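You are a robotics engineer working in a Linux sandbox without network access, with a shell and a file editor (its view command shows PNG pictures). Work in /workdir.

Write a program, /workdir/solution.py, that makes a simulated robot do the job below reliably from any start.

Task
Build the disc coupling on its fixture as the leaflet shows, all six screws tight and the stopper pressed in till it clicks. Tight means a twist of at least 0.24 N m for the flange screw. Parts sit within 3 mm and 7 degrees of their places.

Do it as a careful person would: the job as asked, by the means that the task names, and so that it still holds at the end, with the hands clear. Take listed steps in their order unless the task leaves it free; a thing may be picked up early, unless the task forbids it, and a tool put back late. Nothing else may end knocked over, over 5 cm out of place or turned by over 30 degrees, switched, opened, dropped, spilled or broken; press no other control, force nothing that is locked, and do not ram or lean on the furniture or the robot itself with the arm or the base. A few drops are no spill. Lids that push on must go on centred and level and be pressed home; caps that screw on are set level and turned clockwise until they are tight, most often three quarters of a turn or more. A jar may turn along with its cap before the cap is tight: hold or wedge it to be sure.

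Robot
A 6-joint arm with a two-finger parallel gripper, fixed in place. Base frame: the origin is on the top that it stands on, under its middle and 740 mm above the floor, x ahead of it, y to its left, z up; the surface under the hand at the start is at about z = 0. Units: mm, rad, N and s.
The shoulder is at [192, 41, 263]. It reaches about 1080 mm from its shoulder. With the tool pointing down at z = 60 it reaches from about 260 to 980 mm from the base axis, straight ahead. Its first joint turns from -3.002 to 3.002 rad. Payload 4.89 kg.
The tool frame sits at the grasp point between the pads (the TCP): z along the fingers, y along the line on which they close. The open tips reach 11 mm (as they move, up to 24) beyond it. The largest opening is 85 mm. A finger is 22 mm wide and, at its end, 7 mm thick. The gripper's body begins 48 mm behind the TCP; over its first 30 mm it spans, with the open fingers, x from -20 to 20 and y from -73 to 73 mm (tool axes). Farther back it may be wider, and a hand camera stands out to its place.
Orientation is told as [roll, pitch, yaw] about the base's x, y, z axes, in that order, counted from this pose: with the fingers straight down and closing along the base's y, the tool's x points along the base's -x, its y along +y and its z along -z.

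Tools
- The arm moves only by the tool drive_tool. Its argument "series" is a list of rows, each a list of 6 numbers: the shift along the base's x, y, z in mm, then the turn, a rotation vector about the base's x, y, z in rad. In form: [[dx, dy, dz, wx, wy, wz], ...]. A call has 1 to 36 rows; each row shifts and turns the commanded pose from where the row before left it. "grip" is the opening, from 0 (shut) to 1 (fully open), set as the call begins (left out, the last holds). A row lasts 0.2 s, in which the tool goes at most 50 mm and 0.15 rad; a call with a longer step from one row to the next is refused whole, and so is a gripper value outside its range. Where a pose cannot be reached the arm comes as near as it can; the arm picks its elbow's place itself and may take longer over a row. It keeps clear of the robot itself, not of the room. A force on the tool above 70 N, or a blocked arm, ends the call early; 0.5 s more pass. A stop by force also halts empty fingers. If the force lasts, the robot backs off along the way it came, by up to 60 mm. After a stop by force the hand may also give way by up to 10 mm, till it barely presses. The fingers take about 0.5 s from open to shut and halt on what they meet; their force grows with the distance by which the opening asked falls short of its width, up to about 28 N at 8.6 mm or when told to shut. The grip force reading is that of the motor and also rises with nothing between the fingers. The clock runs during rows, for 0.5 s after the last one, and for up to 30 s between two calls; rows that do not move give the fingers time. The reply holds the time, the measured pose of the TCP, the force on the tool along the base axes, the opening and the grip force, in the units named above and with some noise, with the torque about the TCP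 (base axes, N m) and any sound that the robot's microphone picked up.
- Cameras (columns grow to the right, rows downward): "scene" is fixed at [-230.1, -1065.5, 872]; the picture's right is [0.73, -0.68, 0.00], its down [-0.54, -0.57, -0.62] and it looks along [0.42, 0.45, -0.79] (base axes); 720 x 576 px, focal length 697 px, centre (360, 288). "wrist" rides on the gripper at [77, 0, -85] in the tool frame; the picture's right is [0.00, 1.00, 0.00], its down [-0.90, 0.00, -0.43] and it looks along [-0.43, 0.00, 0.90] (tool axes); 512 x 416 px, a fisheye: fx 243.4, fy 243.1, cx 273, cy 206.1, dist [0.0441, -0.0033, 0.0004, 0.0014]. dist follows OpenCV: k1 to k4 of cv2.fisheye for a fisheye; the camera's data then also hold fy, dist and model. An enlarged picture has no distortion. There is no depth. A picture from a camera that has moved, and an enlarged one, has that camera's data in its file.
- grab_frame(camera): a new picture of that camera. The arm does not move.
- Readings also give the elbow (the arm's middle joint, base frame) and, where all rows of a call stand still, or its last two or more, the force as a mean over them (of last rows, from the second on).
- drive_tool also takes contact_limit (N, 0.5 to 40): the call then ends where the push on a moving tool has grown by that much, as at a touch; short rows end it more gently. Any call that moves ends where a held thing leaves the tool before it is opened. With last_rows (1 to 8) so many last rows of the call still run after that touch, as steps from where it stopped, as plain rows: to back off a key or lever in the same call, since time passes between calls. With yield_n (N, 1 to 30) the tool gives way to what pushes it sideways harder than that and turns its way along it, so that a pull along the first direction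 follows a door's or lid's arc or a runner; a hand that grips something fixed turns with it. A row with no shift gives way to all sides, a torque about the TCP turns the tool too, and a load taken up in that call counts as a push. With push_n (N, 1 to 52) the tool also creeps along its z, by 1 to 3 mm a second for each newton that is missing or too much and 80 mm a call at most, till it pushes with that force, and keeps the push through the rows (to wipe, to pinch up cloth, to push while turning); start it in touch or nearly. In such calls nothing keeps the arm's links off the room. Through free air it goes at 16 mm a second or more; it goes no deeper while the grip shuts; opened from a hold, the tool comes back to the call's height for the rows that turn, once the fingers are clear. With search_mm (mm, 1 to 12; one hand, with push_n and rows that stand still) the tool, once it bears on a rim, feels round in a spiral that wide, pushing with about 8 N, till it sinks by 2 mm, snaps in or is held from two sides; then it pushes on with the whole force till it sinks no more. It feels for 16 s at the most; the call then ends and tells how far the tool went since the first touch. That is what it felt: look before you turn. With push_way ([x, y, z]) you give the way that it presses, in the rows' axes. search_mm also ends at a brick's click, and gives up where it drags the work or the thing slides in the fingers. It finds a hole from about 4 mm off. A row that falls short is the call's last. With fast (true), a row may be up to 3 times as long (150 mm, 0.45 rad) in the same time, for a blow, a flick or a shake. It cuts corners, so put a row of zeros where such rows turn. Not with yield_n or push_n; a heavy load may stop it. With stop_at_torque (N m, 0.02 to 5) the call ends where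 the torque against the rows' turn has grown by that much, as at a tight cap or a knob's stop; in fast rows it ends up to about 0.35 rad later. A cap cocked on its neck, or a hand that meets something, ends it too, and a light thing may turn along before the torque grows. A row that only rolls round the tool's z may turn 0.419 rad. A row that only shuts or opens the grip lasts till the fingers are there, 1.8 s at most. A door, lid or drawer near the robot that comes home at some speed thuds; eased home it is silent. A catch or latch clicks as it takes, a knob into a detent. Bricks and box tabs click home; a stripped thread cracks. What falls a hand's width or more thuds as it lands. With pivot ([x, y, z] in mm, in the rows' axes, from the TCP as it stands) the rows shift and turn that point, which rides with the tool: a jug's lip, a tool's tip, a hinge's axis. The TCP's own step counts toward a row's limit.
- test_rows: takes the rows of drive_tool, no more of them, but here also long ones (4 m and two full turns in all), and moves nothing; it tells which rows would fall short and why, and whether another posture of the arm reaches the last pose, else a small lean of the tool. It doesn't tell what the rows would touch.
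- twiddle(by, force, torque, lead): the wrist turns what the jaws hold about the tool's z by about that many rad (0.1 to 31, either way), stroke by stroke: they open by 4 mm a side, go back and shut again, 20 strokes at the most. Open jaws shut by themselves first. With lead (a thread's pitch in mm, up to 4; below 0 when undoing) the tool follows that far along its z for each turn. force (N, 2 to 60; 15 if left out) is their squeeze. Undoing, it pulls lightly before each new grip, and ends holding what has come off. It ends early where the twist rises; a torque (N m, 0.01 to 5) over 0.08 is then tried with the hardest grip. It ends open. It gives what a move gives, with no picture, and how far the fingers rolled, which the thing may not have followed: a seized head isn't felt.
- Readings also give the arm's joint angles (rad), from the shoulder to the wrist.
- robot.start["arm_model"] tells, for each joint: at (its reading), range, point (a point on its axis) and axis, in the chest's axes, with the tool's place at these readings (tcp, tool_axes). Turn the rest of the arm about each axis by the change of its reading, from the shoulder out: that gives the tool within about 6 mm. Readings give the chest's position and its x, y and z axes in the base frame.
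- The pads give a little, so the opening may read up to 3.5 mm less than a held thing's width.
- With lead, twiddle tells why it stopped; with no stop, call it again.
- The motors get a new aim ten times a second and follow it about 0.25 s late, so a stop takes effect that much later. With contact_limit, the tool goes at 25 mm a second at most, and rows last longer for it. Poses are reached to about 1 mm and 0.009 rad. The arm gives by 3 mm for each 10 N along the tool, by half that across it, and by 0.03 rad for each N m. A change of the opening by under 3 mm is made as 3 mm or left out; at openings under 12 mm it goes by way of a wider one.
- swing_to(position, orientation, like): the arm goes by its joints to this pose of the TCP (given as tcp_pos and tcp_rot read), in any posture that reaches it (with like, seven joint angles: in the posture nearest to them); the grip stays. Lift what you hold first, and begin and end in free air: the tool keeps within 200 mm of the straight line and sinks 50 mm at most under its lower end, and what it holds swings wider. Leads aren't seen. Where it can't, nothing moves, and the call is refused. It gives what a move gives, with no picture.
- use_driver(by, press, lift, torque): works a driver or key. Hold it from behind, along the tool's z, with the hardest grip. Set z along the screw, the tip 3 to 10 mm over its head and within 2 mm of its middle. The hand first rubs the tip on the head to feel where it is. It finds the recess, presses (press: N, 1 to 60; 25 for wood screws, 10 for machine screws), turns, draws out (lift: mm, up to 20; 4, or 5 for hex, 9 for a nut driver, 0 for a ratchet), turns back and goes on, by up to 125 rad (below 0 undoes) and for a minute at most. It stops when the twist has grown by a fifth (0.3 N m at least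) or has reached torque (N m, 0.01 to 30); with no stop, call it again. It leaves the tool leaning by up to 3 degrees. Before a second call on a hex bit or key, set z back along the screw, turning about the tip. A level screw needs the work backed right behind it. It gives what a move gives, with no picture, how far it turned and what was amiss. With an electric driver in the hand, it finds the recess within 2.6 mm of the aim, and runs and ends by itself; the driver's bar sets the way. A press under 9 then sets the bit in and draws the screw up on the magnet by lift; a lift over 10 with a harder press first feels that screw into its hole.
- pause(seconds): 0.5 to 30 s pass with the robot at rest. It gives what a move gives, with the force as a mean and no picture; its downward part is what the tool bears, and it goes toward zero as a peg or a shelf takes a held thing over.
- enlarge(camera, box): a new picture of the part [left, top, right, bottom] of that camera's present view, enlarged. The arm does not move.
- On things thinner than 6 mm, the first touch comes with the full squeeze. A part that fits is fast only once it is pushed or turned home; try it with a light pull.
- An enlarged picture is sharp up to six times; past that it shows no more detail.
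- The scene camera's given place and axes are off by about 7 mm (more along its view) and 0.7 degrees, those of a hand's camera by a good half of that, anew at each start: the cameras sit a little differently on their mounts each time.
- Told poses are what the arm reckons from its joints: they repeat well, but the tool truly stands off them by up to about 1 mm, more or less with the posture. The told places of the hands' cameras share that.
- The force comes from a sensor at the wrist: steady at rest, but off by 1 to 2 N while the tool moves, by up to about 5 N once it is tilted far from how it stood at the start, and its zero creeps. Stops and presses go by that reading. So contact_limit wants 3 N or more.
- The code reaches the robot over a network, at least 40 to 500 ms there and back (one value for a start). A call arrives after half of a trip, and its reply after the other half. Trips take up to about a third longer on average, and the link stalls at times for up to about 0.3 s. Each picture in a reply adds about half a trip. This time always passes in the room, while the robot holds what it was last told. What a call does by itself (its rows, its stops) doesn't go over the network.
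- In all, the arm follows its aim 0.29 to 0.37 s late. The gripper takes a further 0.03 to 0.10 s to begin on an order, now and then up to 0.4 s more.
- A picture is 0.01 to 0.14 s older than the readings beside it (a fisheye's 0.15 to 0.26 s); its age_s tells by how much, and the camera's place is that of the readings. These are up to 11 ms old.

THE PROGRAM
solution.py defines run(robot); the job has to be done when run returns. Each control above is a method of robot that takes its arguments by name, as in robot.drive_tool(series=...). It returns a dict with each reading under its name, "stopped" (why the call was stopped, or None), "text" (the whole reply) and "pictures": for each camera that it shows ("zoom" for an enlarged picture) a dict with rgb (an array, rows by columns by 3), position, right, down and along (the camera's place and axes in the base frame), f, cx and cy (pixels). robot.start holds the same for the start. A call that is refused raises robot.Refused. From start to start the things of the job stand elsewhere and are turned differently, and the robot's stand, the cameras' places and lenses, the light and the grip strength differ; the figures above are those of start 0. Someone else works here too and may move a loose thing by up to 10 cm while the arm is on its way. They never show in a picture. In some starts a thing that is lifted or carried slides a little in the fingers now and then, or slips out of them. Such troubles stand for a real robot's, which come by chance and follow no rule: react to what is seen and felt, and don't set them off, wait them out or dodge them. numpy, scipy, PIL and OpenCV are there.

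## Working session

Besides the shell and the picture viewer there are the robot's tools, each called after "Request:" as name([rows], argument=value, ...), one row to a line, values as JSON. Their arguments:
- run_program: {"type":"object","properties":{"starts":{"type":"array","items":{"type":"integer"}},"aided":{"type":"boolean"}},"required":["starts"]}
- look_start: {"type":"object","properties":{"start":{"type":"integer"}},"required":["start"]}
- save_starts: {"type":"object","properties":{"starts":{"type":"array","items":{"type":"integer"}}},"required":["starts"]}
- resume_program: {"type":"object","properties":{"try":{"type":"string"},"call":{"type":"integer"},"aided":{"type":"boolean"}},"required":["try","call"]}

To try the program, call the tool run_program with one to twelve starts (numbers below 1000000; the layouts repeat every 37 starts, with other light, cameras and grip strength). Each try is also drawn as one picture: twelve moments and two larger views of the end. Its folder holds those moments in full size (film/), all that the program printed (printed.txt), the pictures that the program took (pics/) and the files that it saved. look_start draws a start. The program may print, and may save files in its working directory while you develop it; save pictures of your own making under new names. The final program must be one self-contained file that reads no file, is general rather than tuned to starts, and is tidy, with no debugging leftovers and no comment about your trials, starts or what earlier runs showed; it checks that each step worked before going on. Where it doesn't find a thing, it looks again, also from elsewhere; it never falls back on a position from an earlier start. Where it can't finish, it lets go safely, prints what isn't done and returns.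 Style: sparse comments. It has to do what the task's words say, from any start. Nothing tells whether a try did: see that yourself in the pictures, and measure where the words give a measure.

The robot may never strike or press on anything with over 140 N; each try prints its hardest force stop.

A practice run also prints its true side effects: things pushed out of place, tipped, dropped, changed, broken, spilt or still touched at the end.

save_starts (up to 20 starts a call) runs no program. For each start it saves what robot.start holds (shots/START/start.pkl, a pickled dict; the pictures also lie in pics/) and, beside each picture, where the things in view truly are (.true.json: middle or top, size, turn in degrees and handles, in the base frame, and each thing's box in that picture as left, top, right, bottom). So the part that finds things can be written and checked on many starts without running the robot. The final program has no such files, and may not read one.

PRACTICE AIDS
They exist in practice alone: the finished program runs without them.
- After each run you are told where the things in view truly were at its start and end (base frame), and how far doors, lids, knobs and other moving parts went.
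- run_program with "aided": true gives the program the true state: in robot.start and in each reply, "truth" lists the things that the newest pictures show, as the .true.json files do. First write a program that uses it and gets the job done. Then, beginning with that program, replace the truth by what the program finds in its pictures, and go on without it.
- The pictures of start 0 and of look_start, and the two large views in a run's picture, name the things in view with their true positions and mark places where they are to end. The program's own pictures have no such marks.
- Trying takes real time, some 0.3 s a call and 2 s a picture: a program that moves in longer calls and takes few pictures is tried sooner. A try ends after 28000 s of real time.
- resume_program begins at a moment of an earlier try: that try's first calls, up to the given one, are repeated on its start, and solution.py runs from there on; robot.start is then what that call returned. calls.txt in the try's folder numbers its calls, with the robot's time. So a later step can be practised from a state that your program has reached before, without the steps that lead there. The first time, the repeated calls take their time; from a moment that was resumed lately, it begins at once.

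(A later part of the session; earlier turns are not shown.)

```bash
cd /workdir && cat src/g_bench.py
```

```text
# ---------------------------------------------------------------- looking, taking and putting

KIT = {'rack': 1, 'key': 1, 'holder': 1, 'thick hub': 1, 'thin hub': 1, 'disc': 1, 'stopper': 1, 'screw': 6, 'bush': 6}
ROUND_THE_FIXTURE = [(150, -130, 0), (170, 170, 0), (0, 300, 0), (-130, 170, 0), (-130, -110, 0), (0, -230, 0)]
# How far above its place each part first meets what it goes on to.
ENTRY = {'thick hub': 27.0, 'bush': 3.0, 'disc': 10.0, 'thin hub': 4.0, 'stopper': 8.0, 'screw': 16.0}


class Trouble(Exception):
    """The job cannot go on."""


class Mishap(Exception):
    """A step has to be tried again, after a new look at the table near this place."""

    def __init__(self, text, place=None):
        super().__init__(text)
        self.place = place


def viewpoint(point, height=440.0):
    """A pose from which the wrist camera looks down on a place, leaning outwards if it is far."""
    d = (point - FIRST_AXIS) * [1, 1, 0]
    for a in azimuth(d) + np.arange(0, 1.5, 0.04):
        out = heading(a)
        for pull in range(0, 600, 15):
            R = turn(np.cross(out, UP) * np.arctan(pull / height)) @ turn(UP * a) @ DOWN
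            eye = FIRST_AXIS * [1, 1, 0] + out * (max(norm(d) - 50, 400) - pull) + UP * height
            T = frame(eye - R @ MOUNT[:3, 3], R)
            found = solve_arm(shifted(T, out * 15))
            if found is not None and found[0][2] > 0.25:
                break
        if reachable(T) and solve_arm(T)[0][0] > -1.82:
            break
    return T


class Bench:
    """The arm, what is known of the table, and the thing in the hand with its pose there (hold)."""

    def __init__(self, robot):
        self.arm = Arm(robot)
        self.things, self.built, self.doubts = [], [], []
        self.room = self.grid = self.odds = self.held = self.hold = self.grip = None

    def loose(self, *kinds):
        return [t for t in self.things if t.kind in kinds and t not in self.built]

    def one(self, kind):
        if not self.loose(kind):
            raise Mishap('the %s is not in sight' % kind, self.things[0].middle)
        return self.loose(kind)[0]

    def others(self, thing):
        if self.held:
            self.held.T = self.arm.T @ self.hold
        return [t for t in beside(thing.middle, self.things) if t is not thing]

    # Moving

    def go(self, goal, width=None):
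        arm = self.arm
        corners = [goal] if self.room is None else \
            self.room.route(arm.aim, goal, max(width or 0, arm.width), self.held, self.hold)
        path = [arm.aim]
        for T in corners:
            if norm(gap(path[-1], T)) > 1e-3:
                path += steps_between(path[-1], T, 45, 0.14) + [T]
        done = arm.run(path[1:] + [goal], free=True, **({} if width is None else {'grip': min(width / 85.1, 1.0)}))
        self.mind_load()
        if not done:
            arm.follow([goal], rest=1, free=True, contact_limit=10)
            self.mind_load()
        if norm(gap(arm.T, goal) * [1, 1, 1, 60, 60, 60]) > 8:
            if self.room is not None:
                self.room.banned.append(goal)
            raise Mishap('the arm did not get to its place')

    def rise(self, by, **options):
        self.arm.follow([within_reach(shifted(self.arm.aim, UP * by))], rest=1, free=True, **options)
        self.mind_load()

    def mind_load(self):
        if self.held and self.arm.width < max(self.grip.width - 12, 0.45 * self.grip.width):
            thing, self.held = self.held, None
            self.things.remove(thing)
            raise Mishap('the %s slipped from the fingers' % thing.kind, self.arm.T[:3, 3])

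    def leave_start(self):
        """Up to where nothing is in the way, after a swing away from the mast if that is near."""
        T, a = self.arm.aim, -1.7 - self.arm.reply['joint angles'][0]
        lift = UP * max(355 - T[2, 3], 0)
        if a > 0.1:
            arc = [frame(FIRST_AXIS) @ flat(0, 0, 0, s) @ frame(-FIRST_AXIS) @ T for s in np.linspace(0, a, 6)[1:]]
            self.arm.follow(arc, rest=1)
        self.arm.follow([within_reach(shifted(self.arm.aim, lift))], rest=1, free=True)

    # Looking over the table

    def scan(self, point):
        self.go(viewpoint(point), None if self.held else 85.1)
        return [self.arm.enlarge([u - 78, v - 78, u + 78, v + 78]) for v in (78, 178) for u in (143, 273, 403)]

    def see_pads(self):
        """Finds the camera's mount from pictures of the finger pads."""
        arm, views = self.arm, []
        for width in (21, 50, 85.1):
            arm.grip(width, 5)
            views.append(arm.zoom(carry(arm.T, pad_shape(arm.width).edges[:, :3])))
        view = views[0]
        _, T = search(view, [Thing('pads', np.eye(4), pad_shape(view.width))],
                      [view.tool @ frame(UP * dz) for dz in range(-9, 10, 3)], 12, blur=3, ways=view.tool[:3, :2].T)[0]
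        arm.mount = inv(T) @ view.C
        for chosen in (views[:1], views):
            arm.mount, _ = calibrated(arm.mount, chosen, [], (6, 4, 3, 2))
        return views

    def find_fixture(self, middle):
        grid, views = Grid(frame(middle), 2.5), []
        for point in [middle] + [middle + 190 * heading(a) for a in TURNS[::4]]:
            views += self.scan(point)
            found = find('fixture', views, grid, [], 1, grid.within(middle, 420).astype(np.float32))
            if found and found[0][0] > 0.55:
                return found[0][1], views
        raise Trouble('the fixture was not found')

    def calibrate(self, pads, sights, views):
        self.arm.mount, _ = calibrated(self.arm.mount, pads, sights, FAR)
        for view in views:
            view.C = view.tool @ self.arm.mount

    def survey(self):
        scene = self.arm.robot.start['pictures']['scene']
        middle = np.array(scene['position']) - np.array(scene['along']) * scene['position'][2] / scene['along'][2]
        self.leave_start()
        self.go(viewpoint(middle))
        pads = self.see_pads()
        fixture, views = self.find_fixture(middle)
        for point in carry(fixture.T, ROUND_THE_FIXTURE):
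            views += self.scan(point)
        far = best_views(views, fixture.middle, 70, 7)
        self.calibrate(pads, [(fixture, far)], views)
        near, yaw = [], azimuth(fixture.middle - FIRST_AXIS)
        self.go(upright_tool(fixture.middle + UP * 300, yaw))
        for side in (-1, 1):
            self.go(upright_tool(fixture.middle + heading(yaw + side * 1.4) * 30 + UP * 110, yaw + side * 1.4))
            near.append(self.arm.zoom(fixture.corners))
        self.calibrate(pads, [(fixture, far + near)], views)
        self.things.append(fixture)
        self.built.append(fixture)
        self.grid, coarse = Grid(fixture.T, 2.5), Grid(fixture.T, 5.0)
        self.room = Room(coarse, heights_seen(views, coarse), self.things)
        away = np.linalg.norm(self.grid.points - fixture.T[:3, 3], axis=2)
        on_mat = self.room.leaflet.distance(self.grid.points) > 5
        self.odds = (np.clip(1.55 - away / 600, 0, 1) * (away < 600) * on_mat).astype(np.float32)
        self.take_stock(views)
        if self.missing():
            self.look_about(fixture.middle, views)

    def missing(self):
        counts = {kind: count - sum(t.kind == kind for t in self.things) for kind, count in KIT.items()}
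        return {kind: count for kind, count in counts.items() if count > 0}

    def take_stock(self, views):
        """Checks the loose things that these pictures show, and looks for those that are missing."""
        for thing in self.loose(*KIT):
            chosen = best_views(views, thing.middle, thing.shape.radius, 2)
            if chosen and thing is not self.held and unit(chosen[0].eye - thing.middle)[2] > 0.8:
                if fitted(chosen, thing.kind, [thing.T], 3, self.others(thing), [2, 2, 0.3, 0.01, 0.01, 0.05])[0] < 0.5:
                    self.things.remove(thing)
        for kind, count in self.missing().items():
            odds = self.odds.copy()
            for doubt in self.doubts:
                odds[self.grid.within(doubt.middle, 14)] *= 0.75 if doubt.kind == kind else 1.0
            known = [t for t in self.things if t is not self.held]
            self.things += [thing for _, thing in find(kind, views, self.grid, known, count, odds)]
        self.room.update()

    def look_about(self, place, views=()):
        """Looks near a place, then farther and farther afield, until nothing is missing."""
        views, fixture = list(views), self.things[0]
        inward = unit((fixture.middle - place) * [1, 1, 0] + [1, 0, 0])
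        round_it = carry(fixture.T, 0.8 * np.array(ROUND_THE_FIXTURE))
        for points in ([place], [place + 130 * inward], round_it[::2], round_it[1::2]):
            for point in points:
                local = np.clip(carry(inv(fixture.T), point), [-150, -300, 0], [300, 360, 0])
                views += self.scan(carry(fixture.T, local))
            self.take_stock(views)
            if not self.missing():
                return

    # Looking closely

    def key_stand(self, key):
        """The rack or holder that the key stands in and its hole there, or two times None."""
        for base in self.loose('holder', 'rack'):
            for hole in RACK_HOLES if base.kind == 'rack' else [HOLDER_HOLE]:
                local = carry(inv(key.T) @ base.T, hole)
                if key is not self.held and tilt_of(key.T) < 0.3 and norm(local[:2]) < 12 and local[2] > 8:
                    return base, hole
        return None, None

    def fit_key(self, key):
        """A key that stands in a hole may lean about the middle of that hole."""
        base, hole = self.key_stand(key)
        T, along, spread = key.T, KEY_GRIP, [3, 3, 2, 0.05, 0.05, 0.1]
        if base:
            self.look(base)
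            along, spread = (hole[2] - KEY_REST) / 2, [0.6, 0.6, 0.5, 0.08, 0.08, 0.15]
            T = frame(carry(base.T, hole - UP * along), T[:3, :3]) @ frame(-UP * along)
        view = self.arm.zoom(key.corners, 16)
        return key_fit([view], T, along, spread, self.others(key)) if view else (0.0, None)

    def fit_part(self, thing):
        view = self.arm.zoom(thing.corners, 7)
        tilt = tilt_of(thing.T)
        plain = thing.corners[:, 2].min() < 6 and min(abs(tilt - a) for a in (0, 1.36, TAU / 4, TAU / 2)) < 0.03
        round_one = thing.kind in LYING and abs(np.cos(tilt)) > 0.8
        turns = [0.0] if round_one else np.arange(-4, 5) * (0.07 if thing.kind in LYING else 0.025)
        poses = [frame(thing.middle) @ flat(0, 0, 0, a) @ frame(-thing.middle) @ thing.T for a in turns]
        loose = [3, 3, 0.2, 1e-3, 1e-3, 0.2] if plain else [3, 3, 1.0, 0.06, 0.06, 0.2]
        return fitted([view], thing.kind, poses, 7, self.others(thing), loose) if view else (0.0, None)

    def look(self, thing):
        """Fits a loose thing's pose anew from near by."""
        score, fit = self.fit_key(thing) if thing.kind == 'key' else self.fit_part(thing)
        if score < (0.6 if thing.kind == 'key' else 0.42):
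            self.things.remove(thing)
            self.doubts.append(thing)
            raise Mishap('the %s is not where it was' % thing.kind, thing.middle)
        thing.T = fit.T

    def refit(self, thing, loose, T=None):
        """The pose of a built part as it shows from here, and how well it does."""
        T = thing.T if T is None else T
        view = self.arm.zoom(Thing(thing.kind, T).corners, 3)
        if view is None:
            return T, 0.0
        return refine([view], model(thing.kind), T, np.array(loose), self.others(thing))

    def check_hold(self):
        """Fits the held thing's pose in the hand anew; it may have slid between the pads."""
        thing, T = self.held, self.arm.T @ self.hold
        view = self.arm.zoom(Thing(thing.kind, T).corners, 6)
        shapes, axes, others = model(thing.kind), view.tool[:3, :3], self.others(thing)
        loose = np.array([2, 0.3, 1, 0.03, 0.08, 0.03])
        if thing.kind == 'key':
            score, key = key_fit([view], T, KEY_GRIP, [6, 0.3, 6, 0.01, 0.2, 0.02], others, axes)
            best = key.T
        else:
            best, score = refine([view], shapes, T, loose, others, axes)
        if score < 0.7 and thing.kind != 'key':
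            pivot = carry(T, UP * GRASPS[thing.kind][2])
            poses = [frame(pivot, turn(axes[:, 1] * a)) @ frame(-pivot) @ T for a in np.arange(-6, 7) * 0.05]
            for _, T in search(view, shapes, poses, 8, others, 5, 3, axes.T[[0, 2]]):
                T, rival = refine([view], shapes, T, loose * 2, others, axes)
                if rival > score + 0.08:
                    best, score = T, rival
        if score > 0.3:
            self.hold = inv(view.tool) @ best
        return score > 0.3

    # Taking and putting

    def take(self, thing, grip):
        arm, hover = self.arm, hover_of(thing.kind)
        self.go(shifted(grip.tool, UP * hover), grip.opening)
        local = inv(thing.T) @ grip.tool
        self.look(thing)
        planned = thing.T @ local
        grip = min((g for g in grips(thing, True) if g.opening == grip.opening),
                   key=lambda g: norm(gap(g.tool, planned) * [1, 1, 1, 200, 200, 200]), default=grip)
        if self.room.grip_cost(thing, grip)[0] - grip.cost >= BLOCKED + 20:
            raise Mishap('there is no room for the fingers at the %s' % thing.kind)
        top = max(thing.corners[:, 2].max() - (grip.tool[2, 3] - tip_reach(grip.opening)), 0)
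        arm.follow([shifted(grip.tool, UP * min(top + 5, hover))], rest=2, free=True)
        arm.follow([grip.tool], step=5, rest=1, contact_limit=5)
        if arm.T[2, 3] - grip.tool[2, 3] > 2.0:
            self.room.banned.append(planned)
            self.rise(hover)
            raise Mishap('the fingers met something at the %s' % thing.kind, thing.middle)
        arm.grip(0)
        if abs(arm.width + 0.6 - grip.width) > 2.6:
            self.room.banned.append(planned)
            arm.grip(grip.opening)
            self.rise(hover)
            raise Mishap('the fingers missed the %s' % thing.kind, thing.middle)
        self.held, self.grip, self.hold = thing, grip, inv(arm.T) @ thing.T
        self.hold[1, 3] = (inv(grip.tool) @ thing.T)[1, 3]
        self.rise(hover + 8, step=15)

    def lower(self, target, entry, limit=6):
        """Brings the held thing down on to its place; gives how far above that it stopped."""
        arm, tool = self.arm, target @ inv(self.hold)
        arm.follow([shifted(tool, UP * (entry + 4))], step=20, rest=2, free=True)
        arm.follow([shifted(tool, UP * -1.5 * (self.held.kind != 'screw'))], step=2, rest=1, contact_limit=limit)
        self.mind_load()
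        return arm.T[2, 3] - tool[2, 3]

    def let_go(self, rise=42):
        thing, self.held = self.held, None
        thing.T = self.arm.T @ self.hold
        self.arm.grip(release_width(self.grip.width))
        self.rise(rise, step=15)

    def choose_place(self, targets):
        return self.room.placing(self.held, self.hold, self.grip.width, targets, self.arm.roll)[1]

    def resting_places(self, thing, onward):
        """Lists of poses on the open table, first those from which the thing can go on to an onward target."""
        spots, kind = self.room.free_spots(thing, 3), thing.kind
        up = [flat(p[0], p[1], 0, a) for p in spots for a in TURNS[::2]]
        down = [lying(kind, T[:3, 3], yaw_of(T)) for T in up if kind in LYING]
        if kind == 'key':
            down = [T @ frame(UP * z, turn([0, tilt, 0]) @ turn(UP * (roll + a))) @ frame(-thing.shape.middle)
                    for z, tilt, roll in ((6.5, 1.52, TAU / 4), (21.5, 1.24, 0)) for a in (0, TAU / 2) for T in up[:24]]
            yield self.room.handy(thing, down[:24] + down[48:72], onward, 12) if onward else []
            yield down
        elif kind == 'screw':
            rests = [(None, 0.5), (None, 2.5), (1.6, 3.0), (1.85, 3.5)]
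            for poses in (self.room.handy(thing, down, onward, 12) if onward else [], down):
                yield [lying(kind, carry(T, UP * LYING[kind][1]), azimuth(T[:3, 2]), *rest) for rest in rests for T in poses]
        else:
            yield [shifted(T, UP * lift) for lift in (0, 1.5, 3) for T in up]
            yield [shifted(T, UP * lift) for lift in (0.5, 2.5) for T in down]

    def set_down(self, onward=(), places=None):
        """Puts the held thing down on the open table."""
        thing = self.held
        for targets in [places] if places else self.resting_places(thing, onward):
            target = self.choose_place(targets)
            if target is not None:
                self.go(shifted(target @ inv(self.hold), UP * 38))
                self.lower(target, 6, 4)
                self.let_go()
                if tilt_of(target) < 0.5:
                    thing.T = shifted(target, -UP * target[2, 3])
                elif thing.kind in LYING:
                    thing.T = lying(thing.kind, carry(target, UP * LYING[thing.kind][1]), azimuth(target[:3, 2]))
                return
        if places:
            return self.set_down()
        raise Trouble('there is no place to put the %s down' % thing.kind)

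    def set_aside(self, thing, onward=()):
        """Moves a loose part to the open table, if the hand can get at it."""
        if self.room.can_grip(thing):
            for targets in self.resting_places(thing, onward):
                plan = self.room.plan([thing], targets, self.arm.roll, makeshift=True) if targets else Plan()
                if plan.thing:
                    self.take(thing, plan.grip)
                    self.set_down(places=targets)
                    return True
        return False

    def drag(self, thing):
        """Draws a part that the fingers cannot get round towards open space, under their shut tips."""
        found = None if self.room.can_grip(thing, self.loose(*ENTRY)) else self.room.dragging(thing)
        if found:
            arm, (tool, way) = self.arm, found
            self.go(shifted(tool, UP * 36), 0)
            arm.follow([shifted(tool, UP * 5)], step=15, rest=2, free=True)
            if not arm.follow([shifted(tool, UP * -4)], step=1, rest=1, contact_limit=3):
                arm.follow([shifted(arm.aim, UP * -0.8), shifted(arm.aim, way - UP * 0.8)], step=2, rest=1)
            self.rise(4, step=1)
            self.rise(36)
            self.things.remove(thing)
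            self.look_about(thing.middle)
        return found is not None

    def persist(self, step, what, tries=9):
        """Repeats a step until it gives a result, looking over the table after each mishap."""
        place = None
        for _ in range(tries):
            try:
                if place is not None:
                    self.look_about(place)
                place, result = None, step()
                if result:
                    return result
            except Mishap as mishap:
                print('%s: %s' % (what, mishap))
                place = mishap.place
        raise Trouble('%s failed' % what)
```

```bash
cd /workdir && cat src/h_job.py; cat dev/tap.py
```

```text
# ---------------------------------------------------------------- the job

LEAD = 1.25 / TAU
LOOSE_SCREW = 4.2
TWIST = 0.30
FIRST_ROLL = -2.75


def three_ways(z, yaw=0.0):
    return [flat(0, 0, z, yaw + k * TAU / 3) for k in range(3)]


def any_way(point, lifts=(0.0,)):
    return [flat(*(point + UP * lift), a) for lift in lifts for a in TURNS]


def is_straight(hold, tilt=0.12):
    """True for a key that sits deep between the pads, near the hand's axis and with its tip in sight."""
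    handle = carry(hold, UP * KEY_GRIP)
    return angle(hold[:3, 2], -UP) < tilt and abs(hold[0, 0]) > 0.9 and abs(handle[0]) < 8 and handle[2] < 8 and \
        tip_shows(hold)


class Job(Bench):
    def __init__(self, robot):
        super().__init__(robot)
        self.key_yaw, self.moved, self.tight = None, [], []

    # Parts

    def clear_the_fixture(self):
        """Moves parts away that the growing coupling would cover or hem in."""
        fixture = self.things[0]
        stack = [Thing('thick hub', fixture.T @ flat(0, 0, z, z)) for z in (20, 39, 57.5)]
        for thing in beside(fixture.middle, self.loose('screw', 'bush', 'stopper', 'disc', 'thin hub'), 130):
            rest = self.loose(*ENTRY)
            self.things += stack
            free = self.room.can_grip(thing, rest)
            del self.things[-len(stack):]
            if not free or stack[0].distance(carry(thing.T, thing.shape.edges[:, :3])).min() < 3:
                if self.set_aside(thing) or self.drag(thing):
                    return False
        return True

    def fetch(self, kind, targets):
        """Takes up a part so that it can go to one of the targets, or else makes way for that."""
        self.one(kind)
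        parts = self.loose(kind)
        plan = self.room.plan(parts, targets, self.arm.roll)
        if plan.thing:
            self.take(plan.thing, plan.grip)
            return True
        if not self.key_is_in('holder') and self.room.plan(parts, targets, self.arm.roll, self.loose('key')).thing:
            self.stow_key('holder')
            return False
        around = [t for part in parts for t in beside(part.middle, self.loose(*ENTRY), 90) if t.kind != kind]
        for thing in sorted(parts + around, key=self.moved.count):
            self.moved.append(thing)
            if self.set_aside(thing, targets if thing.kind == kind else ()) or self.drag(thing):
                return False
        raise Mishap('the hand cannot get at the %s' % kind, parts[0].middle)

    def insert(self, base, target, entry, slack):
        """Lowers the held thing into its place on the base; True once it is in."""
        arm, thing = self.arm, self.held
        local, tool = inv(base.T) @ target, target @ inv(self.hold)
        wide = thing.kind in ('thick hub', 'disc', 'thin hub')
        for attempt in range(4):
            aside = -unit(tool[:3, 0] * [1, 1, 0]) * (70 if wide else 8 * (thing.kind == 'key'))
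            stance = shifted(tool, aside + UP * (entry + (22 if wide else 10)))
            self.go(stance if reachable(stance) else shifted(stance, -aside))
            if not self.check_hold():
                return False
            if base in self.built:
                T, score = self.refit(base, [0.7, 0.7, 0.4, 1e-3, 1e-3, 0.02])
            else:
                self.look(base)
                T, score = base.T, 1.0
            target = (T if score > 0.3 else base.T) @ local
            if norm(gap(tool, target @ inv(self.hold))[3:]) > 0.12:
                return False
            tool = target @ inv(self.hold)
            arm.follow([shifted(tool, UP * (stance[2, 3] - tool[2, 3]))], rest=1, free=True)
            left = self.lower(target, entry)
            if thing.kind == 'key':
                for x, y in ((1.7, 0), (-1.7, 0), (0, 1.5), (0, -1.5), (3.4, 0), (-3.4, 0)):
                    if left > slack:
                        self.rise(entry + 3 - left, step=5)
                        left = self.lower(shifted(target, target[:3, :2] @ [x, y]), entry)
            elif left > slack and attempt and thing.kind != 'screw':
                arm.run([arm.aim] * 2, push_n=8, search_mm=3, push_way=[0, 0, -1])
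                self.mind_load()
                left = arm.T[2, 3] - tool[2, 3]
            if left <= slack and (thing.kind != 'screw' or self.stands_upright()):
                return True
            self.rise(entry + 10 - left, step=5)
        self.room.banned.append(tool)
        return False

    def stands_upright(self):
        T, score = self.refit(self.held, [1, 1, 1, 0.1, 0.1, 1e-3], self.arm.T @ self.hold)
        return score > 0.3 and tilt_of(T) < 0.15

    def confirm(self, thing, base, target):
        """True if the part is seen in its place; else it counts as loose again."""
        least = 0.3 if thing.kind == 'screw' else 0.42
        for a in (None, 0.0, 2.0, -2.0):
            if a is not None:
                yaw = azimuth(target[:3, 3] - FIRST_AXIS) + a
                self.go(upright_tool(target[:3, 3] + heading(yaw) * 30 + UP * 90, yaw), 60)
            T, score = self.refit(base, [1, 1, 0.1, 1e-3, 1e-3, 0.03]) if base is not self.things[0] else (base.T, 1.0)
            if score > 0.45:
                target, base.T = T @ inv(base.T) @ target, T
            thing.T = target
            T, score = self.refit(thing, [1.5, 1.5, 1.5, 0.04, 0.04, 0.05])
            off = gap(target, T)
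            if score > least and norm(off[:2]) < 2.2 and abs(off[2]) < 2.2 and norm(off[3:5]) < 0.1:
                thing.T = self.refit(thing, [1, 1, 0.05, 1e-4, 1e-4, 0.05])[0] if thing.shape.radius > 30 else target
                self.built.append(thing)
                return True
            if score > least + 0.15 and a is not None:
                thing.T = T
                raise Mishap('the %s does not sit in its place' % thing.kind)
        self.things.remove(thing)
        raise Mishap('the %s is not seen in its place' % thing.kind, target[:3, 3])

    def fit(self, kind, base, slots, rest=0.0):
        """Brings a part of this kind to one of the slots on the base; it is let go there and sinks by rest."""
        def step():
            targets = [base.T @ slot for slot in slots]
            if self.held is None and not self.fetch(kind, targets):
                return None
            thing = self.held
            target = self.choose_place(targets) if thing.kind == kind and self.check_hold() else None
            slack = {'stopper': 6.5, 'screw': 2.5}.get(kind, 1.6)
            if target is None or not self.insert(base, target, ENTRY[kind], slack):
                self.set_down(targets if thing.kind == kind else ())
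                return None
            self.let_go()
            height = base.T[2, 3] + rest if rest else thing.T[2, 3] if kind == 'stopper' else target[2, 3]
            return self.confirm(thing, base, shifted(target, UP * (height - target[2, 3]))) and thing
        return self.persist(step, 'fitting a ' + kind, 12)

    def fit_bushes(self, base, holes, z):
        for k in holes:
            self.fit('bush', base, any_way(bolt(k) + UP * z))

    def fit_screws(self, base, z):
        seats = [bolt(k) + UP * z for k in (1, 3, 5)]
        screws = [self.fit('screw', base, any_way(seat, (12, 14.5, 17)), z + LOOSE_SCREW)
                  for seat in seats]
        for screw, seat in zip(screws, seats):
            self.persist(lambda: self.stroke(screw, base, seat), 'tightening a screw', 24)
            self.tight.append(screw)

    # The key

    def straight_grip(self, key):
        """The best grip from straight behind, or None."""
        rated = [(self.room.grip_cost(key, grip), grip) for grip in grips(key)
                 if is_straight(inv(grip.tool) @ key.T, 0.05)]
        rated = [(cost + 0.25 * abs(roll - self.arm.roll), grip) for (cost, roll), grip in rated if cost < BLOCKED]
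        return min(rated, key=lambda r: r[0])[1] if rated else None

    def rack_stands(self, key):
        """Poses in the rack's empty holes from which the key can be taken from straight behind."""
        holes = [p for p in carry(self.one('rack').T, RACK_HOLES)
                 if all(t.kind in ('rack', 'key') for t in beside(p + UP * 12, self.things, 22))]
        poses = [flat(p[0], p[1], KEY_REST, a) for p in sorted(holes, key=lambda p: norm(p - FIRST_AXIS))[:4]
                 for a in TURNS[::2]]
        was, stands = key.T, []
        for key.T in poses:
            stands += [key.T] * (self.straight_grip(key) is not None)
        key.T = was
        return stands

    def holder_stands(self):
        x, y, _ = self.one('holder').middle
        return [flat(x, y, KEY_REST, self.key_yaw + a) for a in (0, 0.12, -0.12, 0.24, -0.24)]

    def move_key(self, home):
        """Stands the key in the holder if that is asked for and can be reached, else in the rack."""
        key, rack = self.one('key'), self.one('rack')
        spare = self.rack_stands(key)
        stands = [(self.one('holder'), self.holder_stands()),
                  (rack, self.room.handy(key, spare, self.holder_stands(), 12))] if home else []
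        stands.append((rack, spare))
        if self.held is None:
            plans = (self.room.plan([key], targets, self.arm.roll, makeshift=True) for _, targets in stands if targets)
            plan = next((plan for plan in plans if plan.thing), None)
            if plan:
                self.take(key, plan.grip)
            elif not self.set_aside(key, spare):
                raise Mishap('the hand cannot get at the key', key.middle)
        if self.held:
            self.check_hold()
            for base, targets in stands:
                target = self.choose_place(targets)
                if target is not None:
                    if self.insert(base, target, base.shape.hi[2] - KEY_REST, 4.0):
                        self.let_go(55)
                        self.look(key)
                    return
            self.set_down(spare)

    def key_is_in(self, *kinds):
        return self.key_stand(self.one('key'))[0] in self.loose(*kinds)

    def stow_key(self, *kinds):
        self.persist(lambda: self.key_is_in(*kinds) or self.move_key(True), 'putting the key away')

    def fetch_key(self):
        """One step towards holding the key along the hand's axis; True once it is."""
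        key = self.one('key')
        grip = None if self.held else self.straight_grip(key)
        if grip:
            self.take(key, grip)
        elif not (self.held and is_straight(self.hold)):
            self.move_key(False)
        return self.held is key

    # Screws

    def key_pose(self, tip, roll):
        """The tool's pose that stands the key upright with its tip at a point and the last joint at roll."""
        R = upright_tool(tip, 0.0)[:3, :3]
        for _ in range(2):
            R = swing(R @ self.hold[:3, 2], UP) @ R
            T = frame(tip - R @ self.hold[:3, 3], R)
            R = turn(-UP * (roll - solve_arm(T)[0][5])) @ R
        return frame(tip - R @ self.hold[:3, 3], R)

    def key_turned(self, by):
        return self.arm.aim @ rolled(self.hold, -by) @ inv(self.hold)

    @property
    def tip(self):
        return carry(self.arm.T, self.hold[:3, 3])

    def sight_screw(self, screw, base, seat):
        """Holds the key over the screw and finds both from there; False if the key has slid too far."""
        pose = self.key_pose(carry(base.T, seat + UP * (HEAD_TOP + 18)), FIRST_ROLL)
        self.go(shifted(pose, -8 * pose[:3, 0]))
        if not self.check_hold() or not is_straight(self.hold):
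            return False
        T, score = self.refit(base, [0.7, 0.7, 0.1, 1e-3, 1e-3, 0.02])
        hole = carry(T if score > 0.3 else base.T, seat)
        screw.T = frame([hole[0], hole[1], screw.T[2, 3]])
        T, score = self.refit(screw, [0.6, 0.6, 0.1, 1e-4, 1e-4, 1e-4])
        if score > 0.35 and norm((T - screw.T)[:2, 3]) < 1.6:
            screw.T[:2, 3] = T[:2, 3]
        return True

    def stroke(self, screw, base, seat):
        """Turns the screw as far as the wrist goes; True once it is tight."""
        if not (self.fetch_key() and self.sight_screw(screw, base, seat)):
            return False
        arm, top = self.arm, carry(base.T, seat)[2] + HEAD_TOP
        axis, zero = screw.T[:3, 3] * [1, 1, 0], np.r_[arm.force, arm.torque]
        arm.follow([self.key_pose(axis + UP * (top + LOOSE_SCREW + 4), FIRST_ROLL)], step=8, rest=2, free=True)
        arm.follow([self.key_pose(axis + UP * (top - 8), FIRST_ROLL)], step=1.5, contact_limit=4)
        self.mind_load()
        head = np.clip(self.tip[2], screw.T[2, 3] + HEAD_TOP, top + LOOSE_SCREW + 1)
        twist = self.wrench(zero[5]) if self.run_down(axis, head, top, zero[5]) else None
        screw.T[2, 3] = (max(head - (arm.roll - FIRST_ROLL) * LEAD, top) if twist is None else top) - HEAD_TOP
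        slack = self.draw_key(top + 18, zero)
        arm.run([rolled(arm.aim, a) for a in np.linspace(0, FIRST_ROLL - arm.roll, 15)[1:]], free=True)
        return twist is not None and twist - max(slack, zero[5]) > TWIST - 0.025

    def run_down(self, axis, head, top, zero):
        """Turns with a light press, feeling round for the recess; True when the twist rises with the key in it."""
        arm = self.arm
        for wobble in (0.0, 1.0, 1.8):
            if self.tip[2] < top - 8.5:
                return False
            tip, roll = carry(arm.aim, self.hold[:3, 3]), solve_arm(arm.aim)[0][5]
            sunk = self.tip[2] < head - 3.5
            tip[:2] = tip[:2] if sunk else axis[:2]
            poses = [self.key_pose(tip + (not sunk) * wobble * np.sin(np.pi * k / 18) * heading(k * TAU / 6),
                                   roll + 0.098 * k) for k in range(1, 19)]
            if not arm.run(poses, push_n=8, stop_at_torque=0.1) or arm.torque[2] - zero > 0.08:
                for back in (0.0, -0.1):
                    arm.run([self.key_turned(back)] * 5, push_n=8)
                    self.mind_load()
                    if self.tip[2] < top - 2.5:
                        return True
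                break
        return False

    def wrench(self, zero):
        """Turns in small steps until two readings in a row show enough twist; gives their mean."""
        arm, twists = self.arm, [zero, self.arm.torque[2]]
        while min(twists[-2:]) < zero + TWIST and len(twists) < 20 and arm.roll < 2.95:
            by = np.clip((zero + TWIST + 0.02 - twists[-1]) / 2.0, 0.012, 0.1)
            arm.follow([self.key_turned(by)], twist=0.05, rest=2)
            twists.append(arm.torque[2])
        return np.mean(twists[-2:])

    def draw_key(self, level, zero):
        """Eases the twist and draws the key out without lifting the work; gives the torque's reading at rest."""
        arm = self.arm
        ease = max(arm.torque[2] - zero[5], 0) / 6.5
        for back in (ease + 0.09, 0.05, -0.1, 0.14, -0.09):
            arm.follow([shifted(self.key_turned(-back), UP * 0.35 * (arm.force[2] - zero[2]))], twist=0.05, rest=1)
            arm.follow([shifted(arm.aim, UP * 7.5)], step=2, rest=3)
            if arm.force[2] - zero[2] > -2.6:
                break
            arm.follow([shifted(arm.aim, UP * -7.5)], step=2, rest=2)
        slack = arm.torque[2]
        self.rise(max(level - self.tip[2], 3), step=8)
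        return (slack + arm.torque[2]) / 2

    # The stopper

    def press(self, stopper, home):
        """Presses the stopper in with the shut finger tips."""
        arm = self.arm
        tool = upright_tool(home + UP * (18 + tip_reach(0)), yaw_of(arm.aim @ frame([0, 0, 0], DOWN)))
        self.go(shifted(tool, UP * 16), 0)
        arm.follow([shifted(tool, UP * -3)], step=1.5, contact_limit=4)
        for force in (20, 34, 48):
            if 'click' not in arm.heard:
                arm.run([arm.aim] * 12, push_n=force)
        self.rise(55, step=8)
        stopper.T = frame(home)
        T, score = self.refit(stopper, [0.5, 0.5, 2, 0.03, 0.03, 1e-3])
        return 'click' in arm.heard or score > 0.5 and abs(T[2, 3] - home[2]) < 0.7

    # The whole

    def build(self):
        self.persist(lambda: self.room or self.survey() or True, 'looking over the table', 2)
        fixture = self.things[0]
        self.key_yaw = self.persist(lambda: [yaw_of(self.one('key').T)], 'finding the key')[0]
        with suppress(Trouble):
            self.persist(self.clear_the_fixture, 'clearing the fixture')
        thick = self.fit('thick hub', fixture, three_ways(20))
        self.fit_bushes(thick, (1, 3, 5), 11)
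        disc = self.fit('disc', thick, three_ways(15.5))
        self.fit_screws(disc, 12)
        self.stow_key('holder', 'rack')
        self.fit_bushes(disc, (0, 2, 4), 9)
        thin = self.fit('thin hub', disc, three_ways(22, TAU / 6))
        self.fit_screws(thin, 8)
        self.stow_key('holder')
        self.arm.heard = ''
        stopper = self.fit('stopper', thin, any_way(UP * 24))
        self.persist(lambda: self.press(stopper, carry(thin.T, UP * 24)), 'pressing the stopper in', 3)

    def stand_clear(self):
        """Puts down whatever is still held, and lifts the hand away."""
        with suppress(Trouble, Mishap):
            if self.held and self.held.kind == 'key':
                self.stow_key('holder')
            elif self.held:
                self.set_down()
        if self.held:
            self.arm.follow([shifted(self.arm.aim, UP * -self.arm.T[2, 3])], step=4, contact_limit=5)
            self.let_go()
        self.rise(max(200 - self.arm.T[2, 3], 0))

    def report(self):
        for kind in ENTRY:
            short = KIT[kind] - sum(t.kind == kind for t in self.built)
            if short:
                print('Not done: %d x %s not fitted' % (short, kind))
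        if len(self.tight) < 6:
            print('Not done: %d screws not tight' % (6 - len(self.tight)))


def run(robot):
    job = Job(robot)
    try:
        job.build()
        print('The coupling is built.')
    except (Trouble, robot.Refused) as trouble:
        print('Not done: %s' % trouble)
        job.report()
    job.stand_clear()


# ================================================================ development logging
import pickle, time, sys, traceback
np.set_printoptions(precision=2, suppress=True, linewidth=200)
LOGF = open('log.txt', 'w'); REC = []; JOB = []; TAP = []
def L(*a): print(*a, file=LOGF, flush=True)
def pp(T): return '%s y%.1f z%s' % (np.round(T[:3, 3], 1), np.degrees(yaw_of(T)), np.round(T[:3, 2], 3).tolist())
def who(skip=2):
    f, names = sys._getframe(skip), []
    while f is not None and f.f_code.co_name != 'build':
        n = f.f_code.co_name
        if n not in ('run', 'follow', 'persist', 'step', '<lambda>', '<listcomp>', 'wrapped', 'zoom', 'enlarge', 'call'): names.append(n)
        f = f.f_back
    return '>'.join(names[:4][::-1])
class Tap:
    def __init__(s, robot): s.r = robot; s.start = robot.start; s.Refused = robot.Refused; s.n = 0; s.truth = None; s.t = 0; s.cpu = time.process_time(); s.t0 = time.time()
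    def __getattr__(s, name):
        def call(**k):
            cpu = time.process_time() - s.cpu; t = time.time(); s.n += 1
            try: r = getattr(s.r, name)(**k)
            except s.Refused as e:
                L('#%d REFUSED' % s.n, who(), name, k, e); s.n -= 1; raise
            s.cpu = time.process_time(); s.t = r.get('time', s.t)
            if r.get('truth') and r.get('pictures'): s.truth = r['truth']
            opts = ' '.join('%s=%s' % (a, len(v) if a == 'series' else '%.2f' % v if isinstance(v, float) else v) for a, v in k.items())
            if 'tcp_pos' in r:
                extra = [l for l in r['text'].split('\n') if not l.startswith(('time', 'tcp_', 'contact_force', 'torque', 'width', 'gripper_f', 'joint', 'elbow', 'chest', 'mean force'))]
                L('#%d t%.0f %s [%s] %s j6 %.2f F%s T%s w%.1f g%.0f cpu%.1f dt%.1f %s' % (s.n, s.t, who(), opts, r['tcp_pos'], r['joint angles'][-1], r.get('mean force', r['contact_force']), r['torque'], r['width'], r['gripper_force'], cpu, time.time() - t, ' | '.join(extra)))
                REC.append(dict(what='move', n=s.n, args=k, reply={a: v for a, v in r.items() if a not in ('pictures', 'text', 'truth')}))
            else:
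                L('#%d %s pic cpu%.1f' % (s.n, who(), cpu))
                REC.append(dict(what='pic', n=s.n, who=who(), width=JOB[0].arm.width if JOB else 85.1, mount=JOB[0].arm.mount if JOB else None, truth=r.get('truth')))
            return r
        return call
TRUE_NAMES = {'thick hub': 'thick lobed hub', 'thin hub': 'thin lobed hub', 'disc': 'flex disc', 'bush': 'spacer bush', 'screw': 'flange screw', 'stopper': 'bore stopper'}
def versus(thing):
    c = [t for t in TAP[0].truth or [] if t['name'] == TRUE_NAMES.get(thing.kind)]
    if not c: return ''
    t = min(c, key=lambda t: norm(thing.middle - t['centre']))
    return 'err%s tilt%s' % (np.round(thing.middle - t['centre'], 1), t['tilt'])
def kept(things): return [(t.kind, t.T.copy()) for t in things if t.kind in SHAPES]
def state():
    j = JOB[0]
    return dict(things=kept(j.things), built=[j.things.index(t) for t in j.built if t in j.things], mount=j.arm.mount, held=j.things.index(j.held) if j.held in j.things else None,
                hold=j.hold, grip=j.grip and tuple(j.grip), aim=j.arm.aim, key_yaw=j.key_yaw, n=TAP[0].n)
def dump(): pickle.dump(REC, open('rec.pkl', 'wb'))
_refine, _fitted, _heights = refine, fitted, heights_seen
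def refine(views, shapes, T, loose, blockers=(), *a, **k):
    r = _refine(views, shapes, T, loose, blockers, *a, **k); name = sys._getframe(1).f_code.co_name
    if name not in ('fitted', 'key_fit'):
        L('    refine(%s) %s score %.2f moved %s %s %s' % (name, shapes[0].kind, r[1], np.round(gap(T, r[0])[:3], 2), np.round(gap(T, r[0])[3:], 3).tolist(), versus(Thing(shapes[0].kind, r[0]))))
        REC.append(dict(what='fit', who=name, n=TAP[0].n, kind=shapes[0].kind, T0=T, T=r[0], score=r[1], others=kept(blockers), loose=loose))
    return r
def fitted(views, kind, poses, reach, others, loose, *a, **k):
    r = _fitted(views, kind, poses, reach, others, loose, *a, **k); name = sys._getframe(1).f_code.co_name
    if name in ('fit_part', 'take_stock') or TAP[0].n and name not in ('best_rest', 'find'):
        T = poses[len(poses) // 2]
        L('    fitted(%s) %s score %.2f moved %s %s %s' % (name, kind, r[0], np.round(gap(T, r[1].T)[:3], 2), np.round(gap(T, r[1].T)[3:], 3).tolist(), versus(r[1])))
        REC.append(dict(what='fit', who=name, n=TAP[0].n, kind=kind, T0=T, T=r[1].T, score=r[0], others=kept(others), loose=loose))
    return r
_key_fit = key_fit
def key_fit(views, T, along, spread, others, *a):
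    r = _key_fit(views, T, along, spread, others, *a); name = sys._getframe(1).f_code.co_name
    if name in ('fit_key', 'check_hold'):
        if name == 'fit_key': L('    key_fit %.2f %s' % (r[0], pp(r[1].T)))
        else: L('    key_fit %.2f' % r[0])
        REC.append(dict(what='fit', who=name, n=TAP[0].n, kind='key', T0=T, T=r[1].T, score=r[0], others=kept(others), loose=spread))
    return r
_find = find
def find(kind, *a, **k):
    r = _find(kind, *a, **k)
    for score, t in r: L('    found %s %.2f %s %s' % (kind, score, pp(t.T), versus(t)))
    return r
def heights_seen(*a):
    H = _heights(*a); REC.append(dict(what='heights', H=H.astype(np.int16))); return H
def describe(v):
    if isinstance(v, Thing): return '<%s %s>' % (v.kind, pp(v.T))
    if isinstance(v, Grip): return '<grip lean%.0f w%.0f/%.0f c%.0f>' % (np.degrees(lean_of(v.tool)), v.width, v.opening, v.cost)
    if isinstance(v, np.ndarray): return pp(v) if v.shape == (4, 4) else str(v)
    if isinstance(v, (list, tuple)): return '[%d]' % len(v)
    return '%.2f' % v if isinstance(v, float) else '' if callable(v) else str(v)
def trace(name):
    f = getattr(Job, name)
    def wrapped(self, *a, **k):
        L('  > %s %s' % (name, ' '.join(describe(v) for v in a)))
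        if name in ('persist', 'fetch', 'stroke', 'set_aside', 'look_about', 'move_key'): REC.append(dict(state(), what='state', who=name)); dump()
        try: r = f(self, *a, **k)
        except (Mishap, Trouble) as e:
            L('  < %s !! %s' % (name, e)); raise
        L('  < %s %s%s' % (name, describe(r), ' hold ' + pp(self.hold) if name in ('take', 'check_hold') else ''))
        return r
    setattr(Job, name, wrapped)
for _n in ('persist fetch take insert lower confirm set_down set_aside look_about check_hold stroke run_down wrench draw_key press move_key stow_key stands_upright drag').split():
    if hasattr(Job, _n): trace(_n)
_init = Job.__init__
def _job_init(self, robot): _init(self, robot); JOB.append(self)
Job.__init__ = _job_init
_run = run
def run(robot):
    TAP.append(Tap(robot))
    try: _run(TAP[0])
    except Exception: L(traceback.format_exc()); print(traceback.format_exc()[-700:])
    finally:
        if JOB: REC.append(dict(state(), what='state', who='end'))
        dump(); print('calls %d, robot %.0f s, real %.0f s' % (TAP[0].n, TAP[0].t, time.time() - TAP[0].t0))
```

```bash
cd /workdir && cat dev/mk.sh dev/flt.sh dev/sub.py && cat dev/mock.py && cat dev/tg.py dev/sm.py dev/lg.py
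```

```text
export OMP_NUM_THREADS=1; n=$(( ($#+1)/2 )); python3 mock.py "${@:1:$n}" > /tmp/a.txt 2>&1 & python3 mock.py "${@:$((n+1))}" > /tmp/b.txt 2>&1; wait; cat /tmp/a.txt /tmp/b.txt > /tmp/m.txt
grep -vE "take (bush|thick|thin|disc|stopper).* lean(0|10|19|29) .*lean(0|10|19|20|29)$|take screw r[0-9]+ tilt78 .* z(59|6[0-5]|7[78]|8[0-3]) |take key" /tmp/m.txt | cut -c1-220
def sub(f,a,b):
    f='/workdir/src/'+f;s=open(f).read();assert s.count(a)==1,(f,a,s.count(a));open(f,'w').write(s.replace(a,b))
from lib import *
import lib,traceback
class Mock:
    Refused=KeyError
    def __init__(s,st):
        s.start=st;s.T=tool(st);s.w=85.1;s.t=0;s.job=None;s.pend=0
    def reply(s,stopped=None):
        f=solve_arm(s.T);q=f[0] if f else np.zeros(6)
        return dict(tcp_pos=s.T[:3,3],tcp_rot=Rotation.from_matrix(s.T[:3,:3]@DOWN).as_euler('xyz'),width=s.w,contact_force=[0,0,0],torque=[0,0,0],text='click',stopped=stopped,**{'joint angles':list(q)})
    def drive_tool(s,series,grip=None,**k):
        for r in series:
            r=np.array(r);pure=norm(r[:3])==0 and abs(abs(unit(r[3:])@s.T[:3,2])-1)<1e-3
            assert norm(r[:3])<=50 and norm(r[3:])<=(0.419 if pure else 0.15),r
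            s.T=nudged(s.T,r)
            if not reachable(s.T): print('   UNREACH',pp(s.T),sys._getframe(2).f_code.co_name,sys._getframe(3).f_code.co_name)
        s.t+=0.2*len(series)+0.8
        if grip is not None: s.w=grip*85.1 if grip else s.pend
        return s.reply()
class MJ(Job):
    def survey(s):
        s.things+=s.given;s.built.append(s.things[0]);s.room=Room(Grid(s.things[0].T,5.),s.H,s.things);s.leave_start()
    def look(s,t): pass
    def look_about(s,p,views=()):
        for t in s.loose(*KIT):
            if norm(t.middle-p)<1:
                print('   ',t.kind,pp(inv(s.things[0].T)@t.T),'r',norm((t.middle-FIRST_AXIS)[:2]),'spots',len(s.room.free_spots(t,3)))
                for c,g in sorted([(s.room.grip_cost(t,g)[0],g) for g in grips(t,True) if why(s.room,g.tool,(),())!='reach'],key=lambda x:x[0])[:7]: print('     %.0f lean %.0f w%.0f'%(c,np.degrees(lean_of(g.tool)),g.width),why(s.room,g.tool,(g.width,g.opening),(t,)))
        raise Trouble('look_about')
    def refit(s,t,l,T=None): return (t.T if T is None else T),0.9
    def check_hold(s): return True
    def take(s,t,g):
        s.arm.robot.pend=g.width-.6;print('  take %s r%.0f tilt%.0f lean%.0f w%.0f c%.0f'%(t.kind,norm((t.middle-FIRST_AXIS)[:2]),np.degrees(tilt_of(t.T)),np.degrees(lean_of(g.tool)),g.width,s.room.grip_cost(t,g)[0]),end='');Job.take(s,t,g)
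    def let_go(s,*a):
        print(' -> z%.0f lean%.0f'%((s.arm.T@s.hold)[2,3],np.degrees(lean_of(s.arm.T))));Job.let_go(s,*a)
    def stroke(s,screw,base,seat):
        if not(s.fetch_key() and s.sight_screw(screw,base,seat)): return False
        screw.T[2,3]-=4.2;return True
    def drag(s,t):
        f=None if s.room.can_grip(t,s.loose(*ENTRY)) else s.room.dragging(t)
        if f:
            way=unit(f[1]);ax=unit(t.T[:3,2]*[1,1,0]);print('  DRAG',t.kind,pp(inv(s.things[0].T)@t.T),'along %.2f'%(way@ax));s.go(shifted(f[0],UP*36),0)
            if t.kind=='screw': p=carry(t.T,UP*-33);t.T=frame(p+ax*(way@ax)*18)@flat(0,0,0,np.cross(ax,way)[2]*12/34)@frame(-p)@t.T
            else: t.T=shifted(t.T,way*18)
        return f is not None
    def press(s,*a): s.arm.robot.pend=0;return Job.press(s,*a)
for a in sys.argv[1:]:
    st,seed=(list(map(int,a.split(':')))+[0])[:2];t0=time.time()
    m,kn,H=pickle.load(open('/workdir/runs/018_start%d/found2.pkl'%st,'rb'))
    R=Mock(pickle.load(open('/workdir/shots/%d/start.pkl'%st,'rb')));j=MJ(R);j.given=[Thing(*k) for k in kn];j.H=H
    if seed:
        rng=np.random.default_rng(seed);g=Grid(j.given[0].T,5.)
        for t in j.given: H[g.footprint(t,25)]=0
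        for t in j.given[4:]:
            if t.middle[2]>20 or 1.4<tilt_of(t.T): continue
            for _ in range(50):
                T=frame(t.middle+heading(rng.uniform(0,7))*rng.uniform(0,100))@flat(0,0,0,rng.uniform(0,7))@frame(-t.middle)@t.T;n=Thing(t.kind,T);P=carry(T,t.shape.edges[:,:3])
                if all(o.distance(P).min()>8 and o.distance(n.middle[None])[0]>5 and norm(o.middle-n.middle)>40 for o in j.given if o is not t) and carry(inv(j.given[0].T),P)[:,0].min()>-195 and carry(inv(j.given[0].T),P)[:,1].min()>-310 and norm((n.middle-FIRST_AXIS)[:2])<1060: t.T=T;break
    print('START',a)
    try: j.build();j.stand_clear();print('DONE',a,'robot %.0f s cpu %.0f'%(R.t,time.time()-t0))
    except Trouble as e: print('TROUBLE',a,e)
    except Exception: traceback.print_exc(file=sys.stdout)
"""compact tightening view"""
from rec import *
run=sys.argv[1];lo,hi=(int(sys.argv[2]),int(sys.argv[3])) if len(sys.argv)>2 else (0,99999)
import re
n=0;out=[];hz=94
for l in open(rdir(run)+'/log.txt'):
    m=re.match(r'#(\d+) (?:t\d+ (\S+) \[([^\]]*)\] \[([^\]]*)\] j6 (\S+) F\[([^\]]*)\] T\[([^\]]*)\] w(\S+))?',l)
    if m: n=int(m.group(1))
    if not lo<=n<=hi: continue
    h=re.search(r'< check_hold True hold \[([^\]]*)\] y\S+ z\[([^,]*)',l)
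    if h and float(h.group(1).split()[2])>70: hz=float(h.group(1).split()[2]);out.append('H(%s|%s)'%(' '.join(h.group(1).split()),h.group(2)))
    if l.startswith('  > tighten'): out.append('\n#%d T'%n)
    if '< tighten' in l: out.append(l.strip()[9:30])
    if 'refit) screw' in l and out and 'H(' in out[-1]: out.append('e'+re.sub(r' +',' ',l.split('err')[-1].split(']')[0])+']')
    if m and m.group(2):
        w,o=m.group(2).split('>')[-1],m.group(3);z=float(m.group(4).split(',')[2])-hz;F=[float(x) for x in m.group(6).split(',')];Tz=float(m.group(7).split(',')[2]);st='!' if 'stopped' in l else ''
        side='s%.0f'%np.hypot(*F[:2]) if np.hypot(*F[:2])>4 else ''
        if w=='tighten' and 'contact' in o: out.append('\n  #%d touch%.1f'%(n,z))
        elif w=='tighten' and 'push' in o: out.append('run%.1f%s%s'%(z,side,st))
        elif w=='engage': out.append('%s%.1f%s%s'%('sw' if 'torque' in o else 'p',z,side,st))
        elif w=='wrench': out.append('%.2f'%Tz)
        elif w=='stand_key' or w=='take' and 'contact' in o and z>-10: out.append('TAKE')
print(' '.join(out))
"""per-part summary"""
from rec import *
import re
for run in sys.argv[1:]:
    n=0;out=[];t=0
    for l in open(rdir(run)+'/log.txt'):
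        m=re.match(r'#(\d+)(?: t(\d+))?',l)
        if m: n=int(m.group(1));t=int(m.group(2) or t)
        s=l.strip();sc=re.match(r'(refine|fitted)\((\w+)\) (.*) score (\S+)',s)
        if s.startswith('> persist'): out.append('\n#%d %s:'%(n,re.sub(r'[ \d]+$','',s[11:]).replace('fitting a ','').replace('tightening a screw','TIGHT')));quiet='tight' in s or 'key' in s or 'over' in s
        elif '!!' in s and (not out or s.split('!!')[1] not in out[-1]): out.append('!!#%d%s'%(n,s.split('!!')[1]))
        elif s.startswith(('> set_','> look_about','> shove')): out.append(s.split()[1].upper()+'#%d'%n)
        elif s.startswith('< persist') and quiet: out.append('t%d'%t)
        elif quiet: continue
        elif sc and sc.group(2)!='take_stock': out.append(sc.group(2)[0]+sc.group(4)[2:])
        elif s.startswith('< lower'): out.append('L'+s.split()[2][:-1])
        elif s.startswith(('< insert False','< stands_upright False','< check_hold False')): out.append(s[2:].split()[0].upper()+'-no#%d'%n)
        elif s.startswith('> take'): out.append(re.search(r'lean\d+',s).group(0))
        elif 'search_mm' in s: out.append('SEARCH')
    print(run,' '.join(out))
"""lg.py RUN [from to] [-g regex] [-v regex]: compact log"""
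import sys,re,glob
a=sys.argv[1:];g=v=None
if '-g' in a: i=a.index('-g');g=a[i+1];del a[i:i+2]
if '-v' in a: i=a.index('-v');v=a[i+1];del a[i:i+2]
run=a[0] if 'start' in a[0] else '%03d_start%s'%(int(a[0].split(':')[0]),a[0].split(':')[1])
lo,hi=(int(a[1]),int(a[2])) if len(a)>1 else (0,99999);n=0
def num(m):
    return '['+' '.join(('%g'%float(x)) if float(x) else '0' for x in m.group(1).replace(',',' ').split())+']'
for l in open('/workdir/runs/%s/log.txt'%run):
    l=l.rstrip();m=re.match(r'#(\d+)',l)
    if m: n=int(m.group(1))
    if not lo<=n<=hi or re.search(r' pic cpu',l) or g and not re.search(g,l) or v and re.search(v,l): continue
    if m:
        l=re.sub(r' (\w+>)*(\w+) \[series=',r' \2[',l);l=re.sub(r' g\d+ cpu\S+ dt\S+','',l)
        l=re.sub(r'F\[([^\]]*)\]',lambda m:'F['+' '.join('%.0f'%float(x) for x in m.group(1).split(',')[:2])+' %.1f]'%float(m.group(1).split(',')[2]),l)
        l=re.sub(r'T\[[^,]*,[^,]*, ([^\]]*)\]',r'Tz\1',l)
        l=l.replace('contact_limit','cl').replace('stop_at_torque','sat').replace('stopped in row','STOP').replace(': the force on the tool changed by as much as was asked','')
        l=re.sub(r'; the tool went on.*|; the .*| \| tool went.*','',l)
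    else: l='%d%s'%(n,re.sub(r'^ +',' ',l)) if g else l.strip()
    l=re.sub(r'\[([-0-9., e]+)\]',num,l).replace(' z[0 0 1]','').replace(' score','').replace('refine','').replace('fitted','').replace(' moved','')
    print(l[:210])
```

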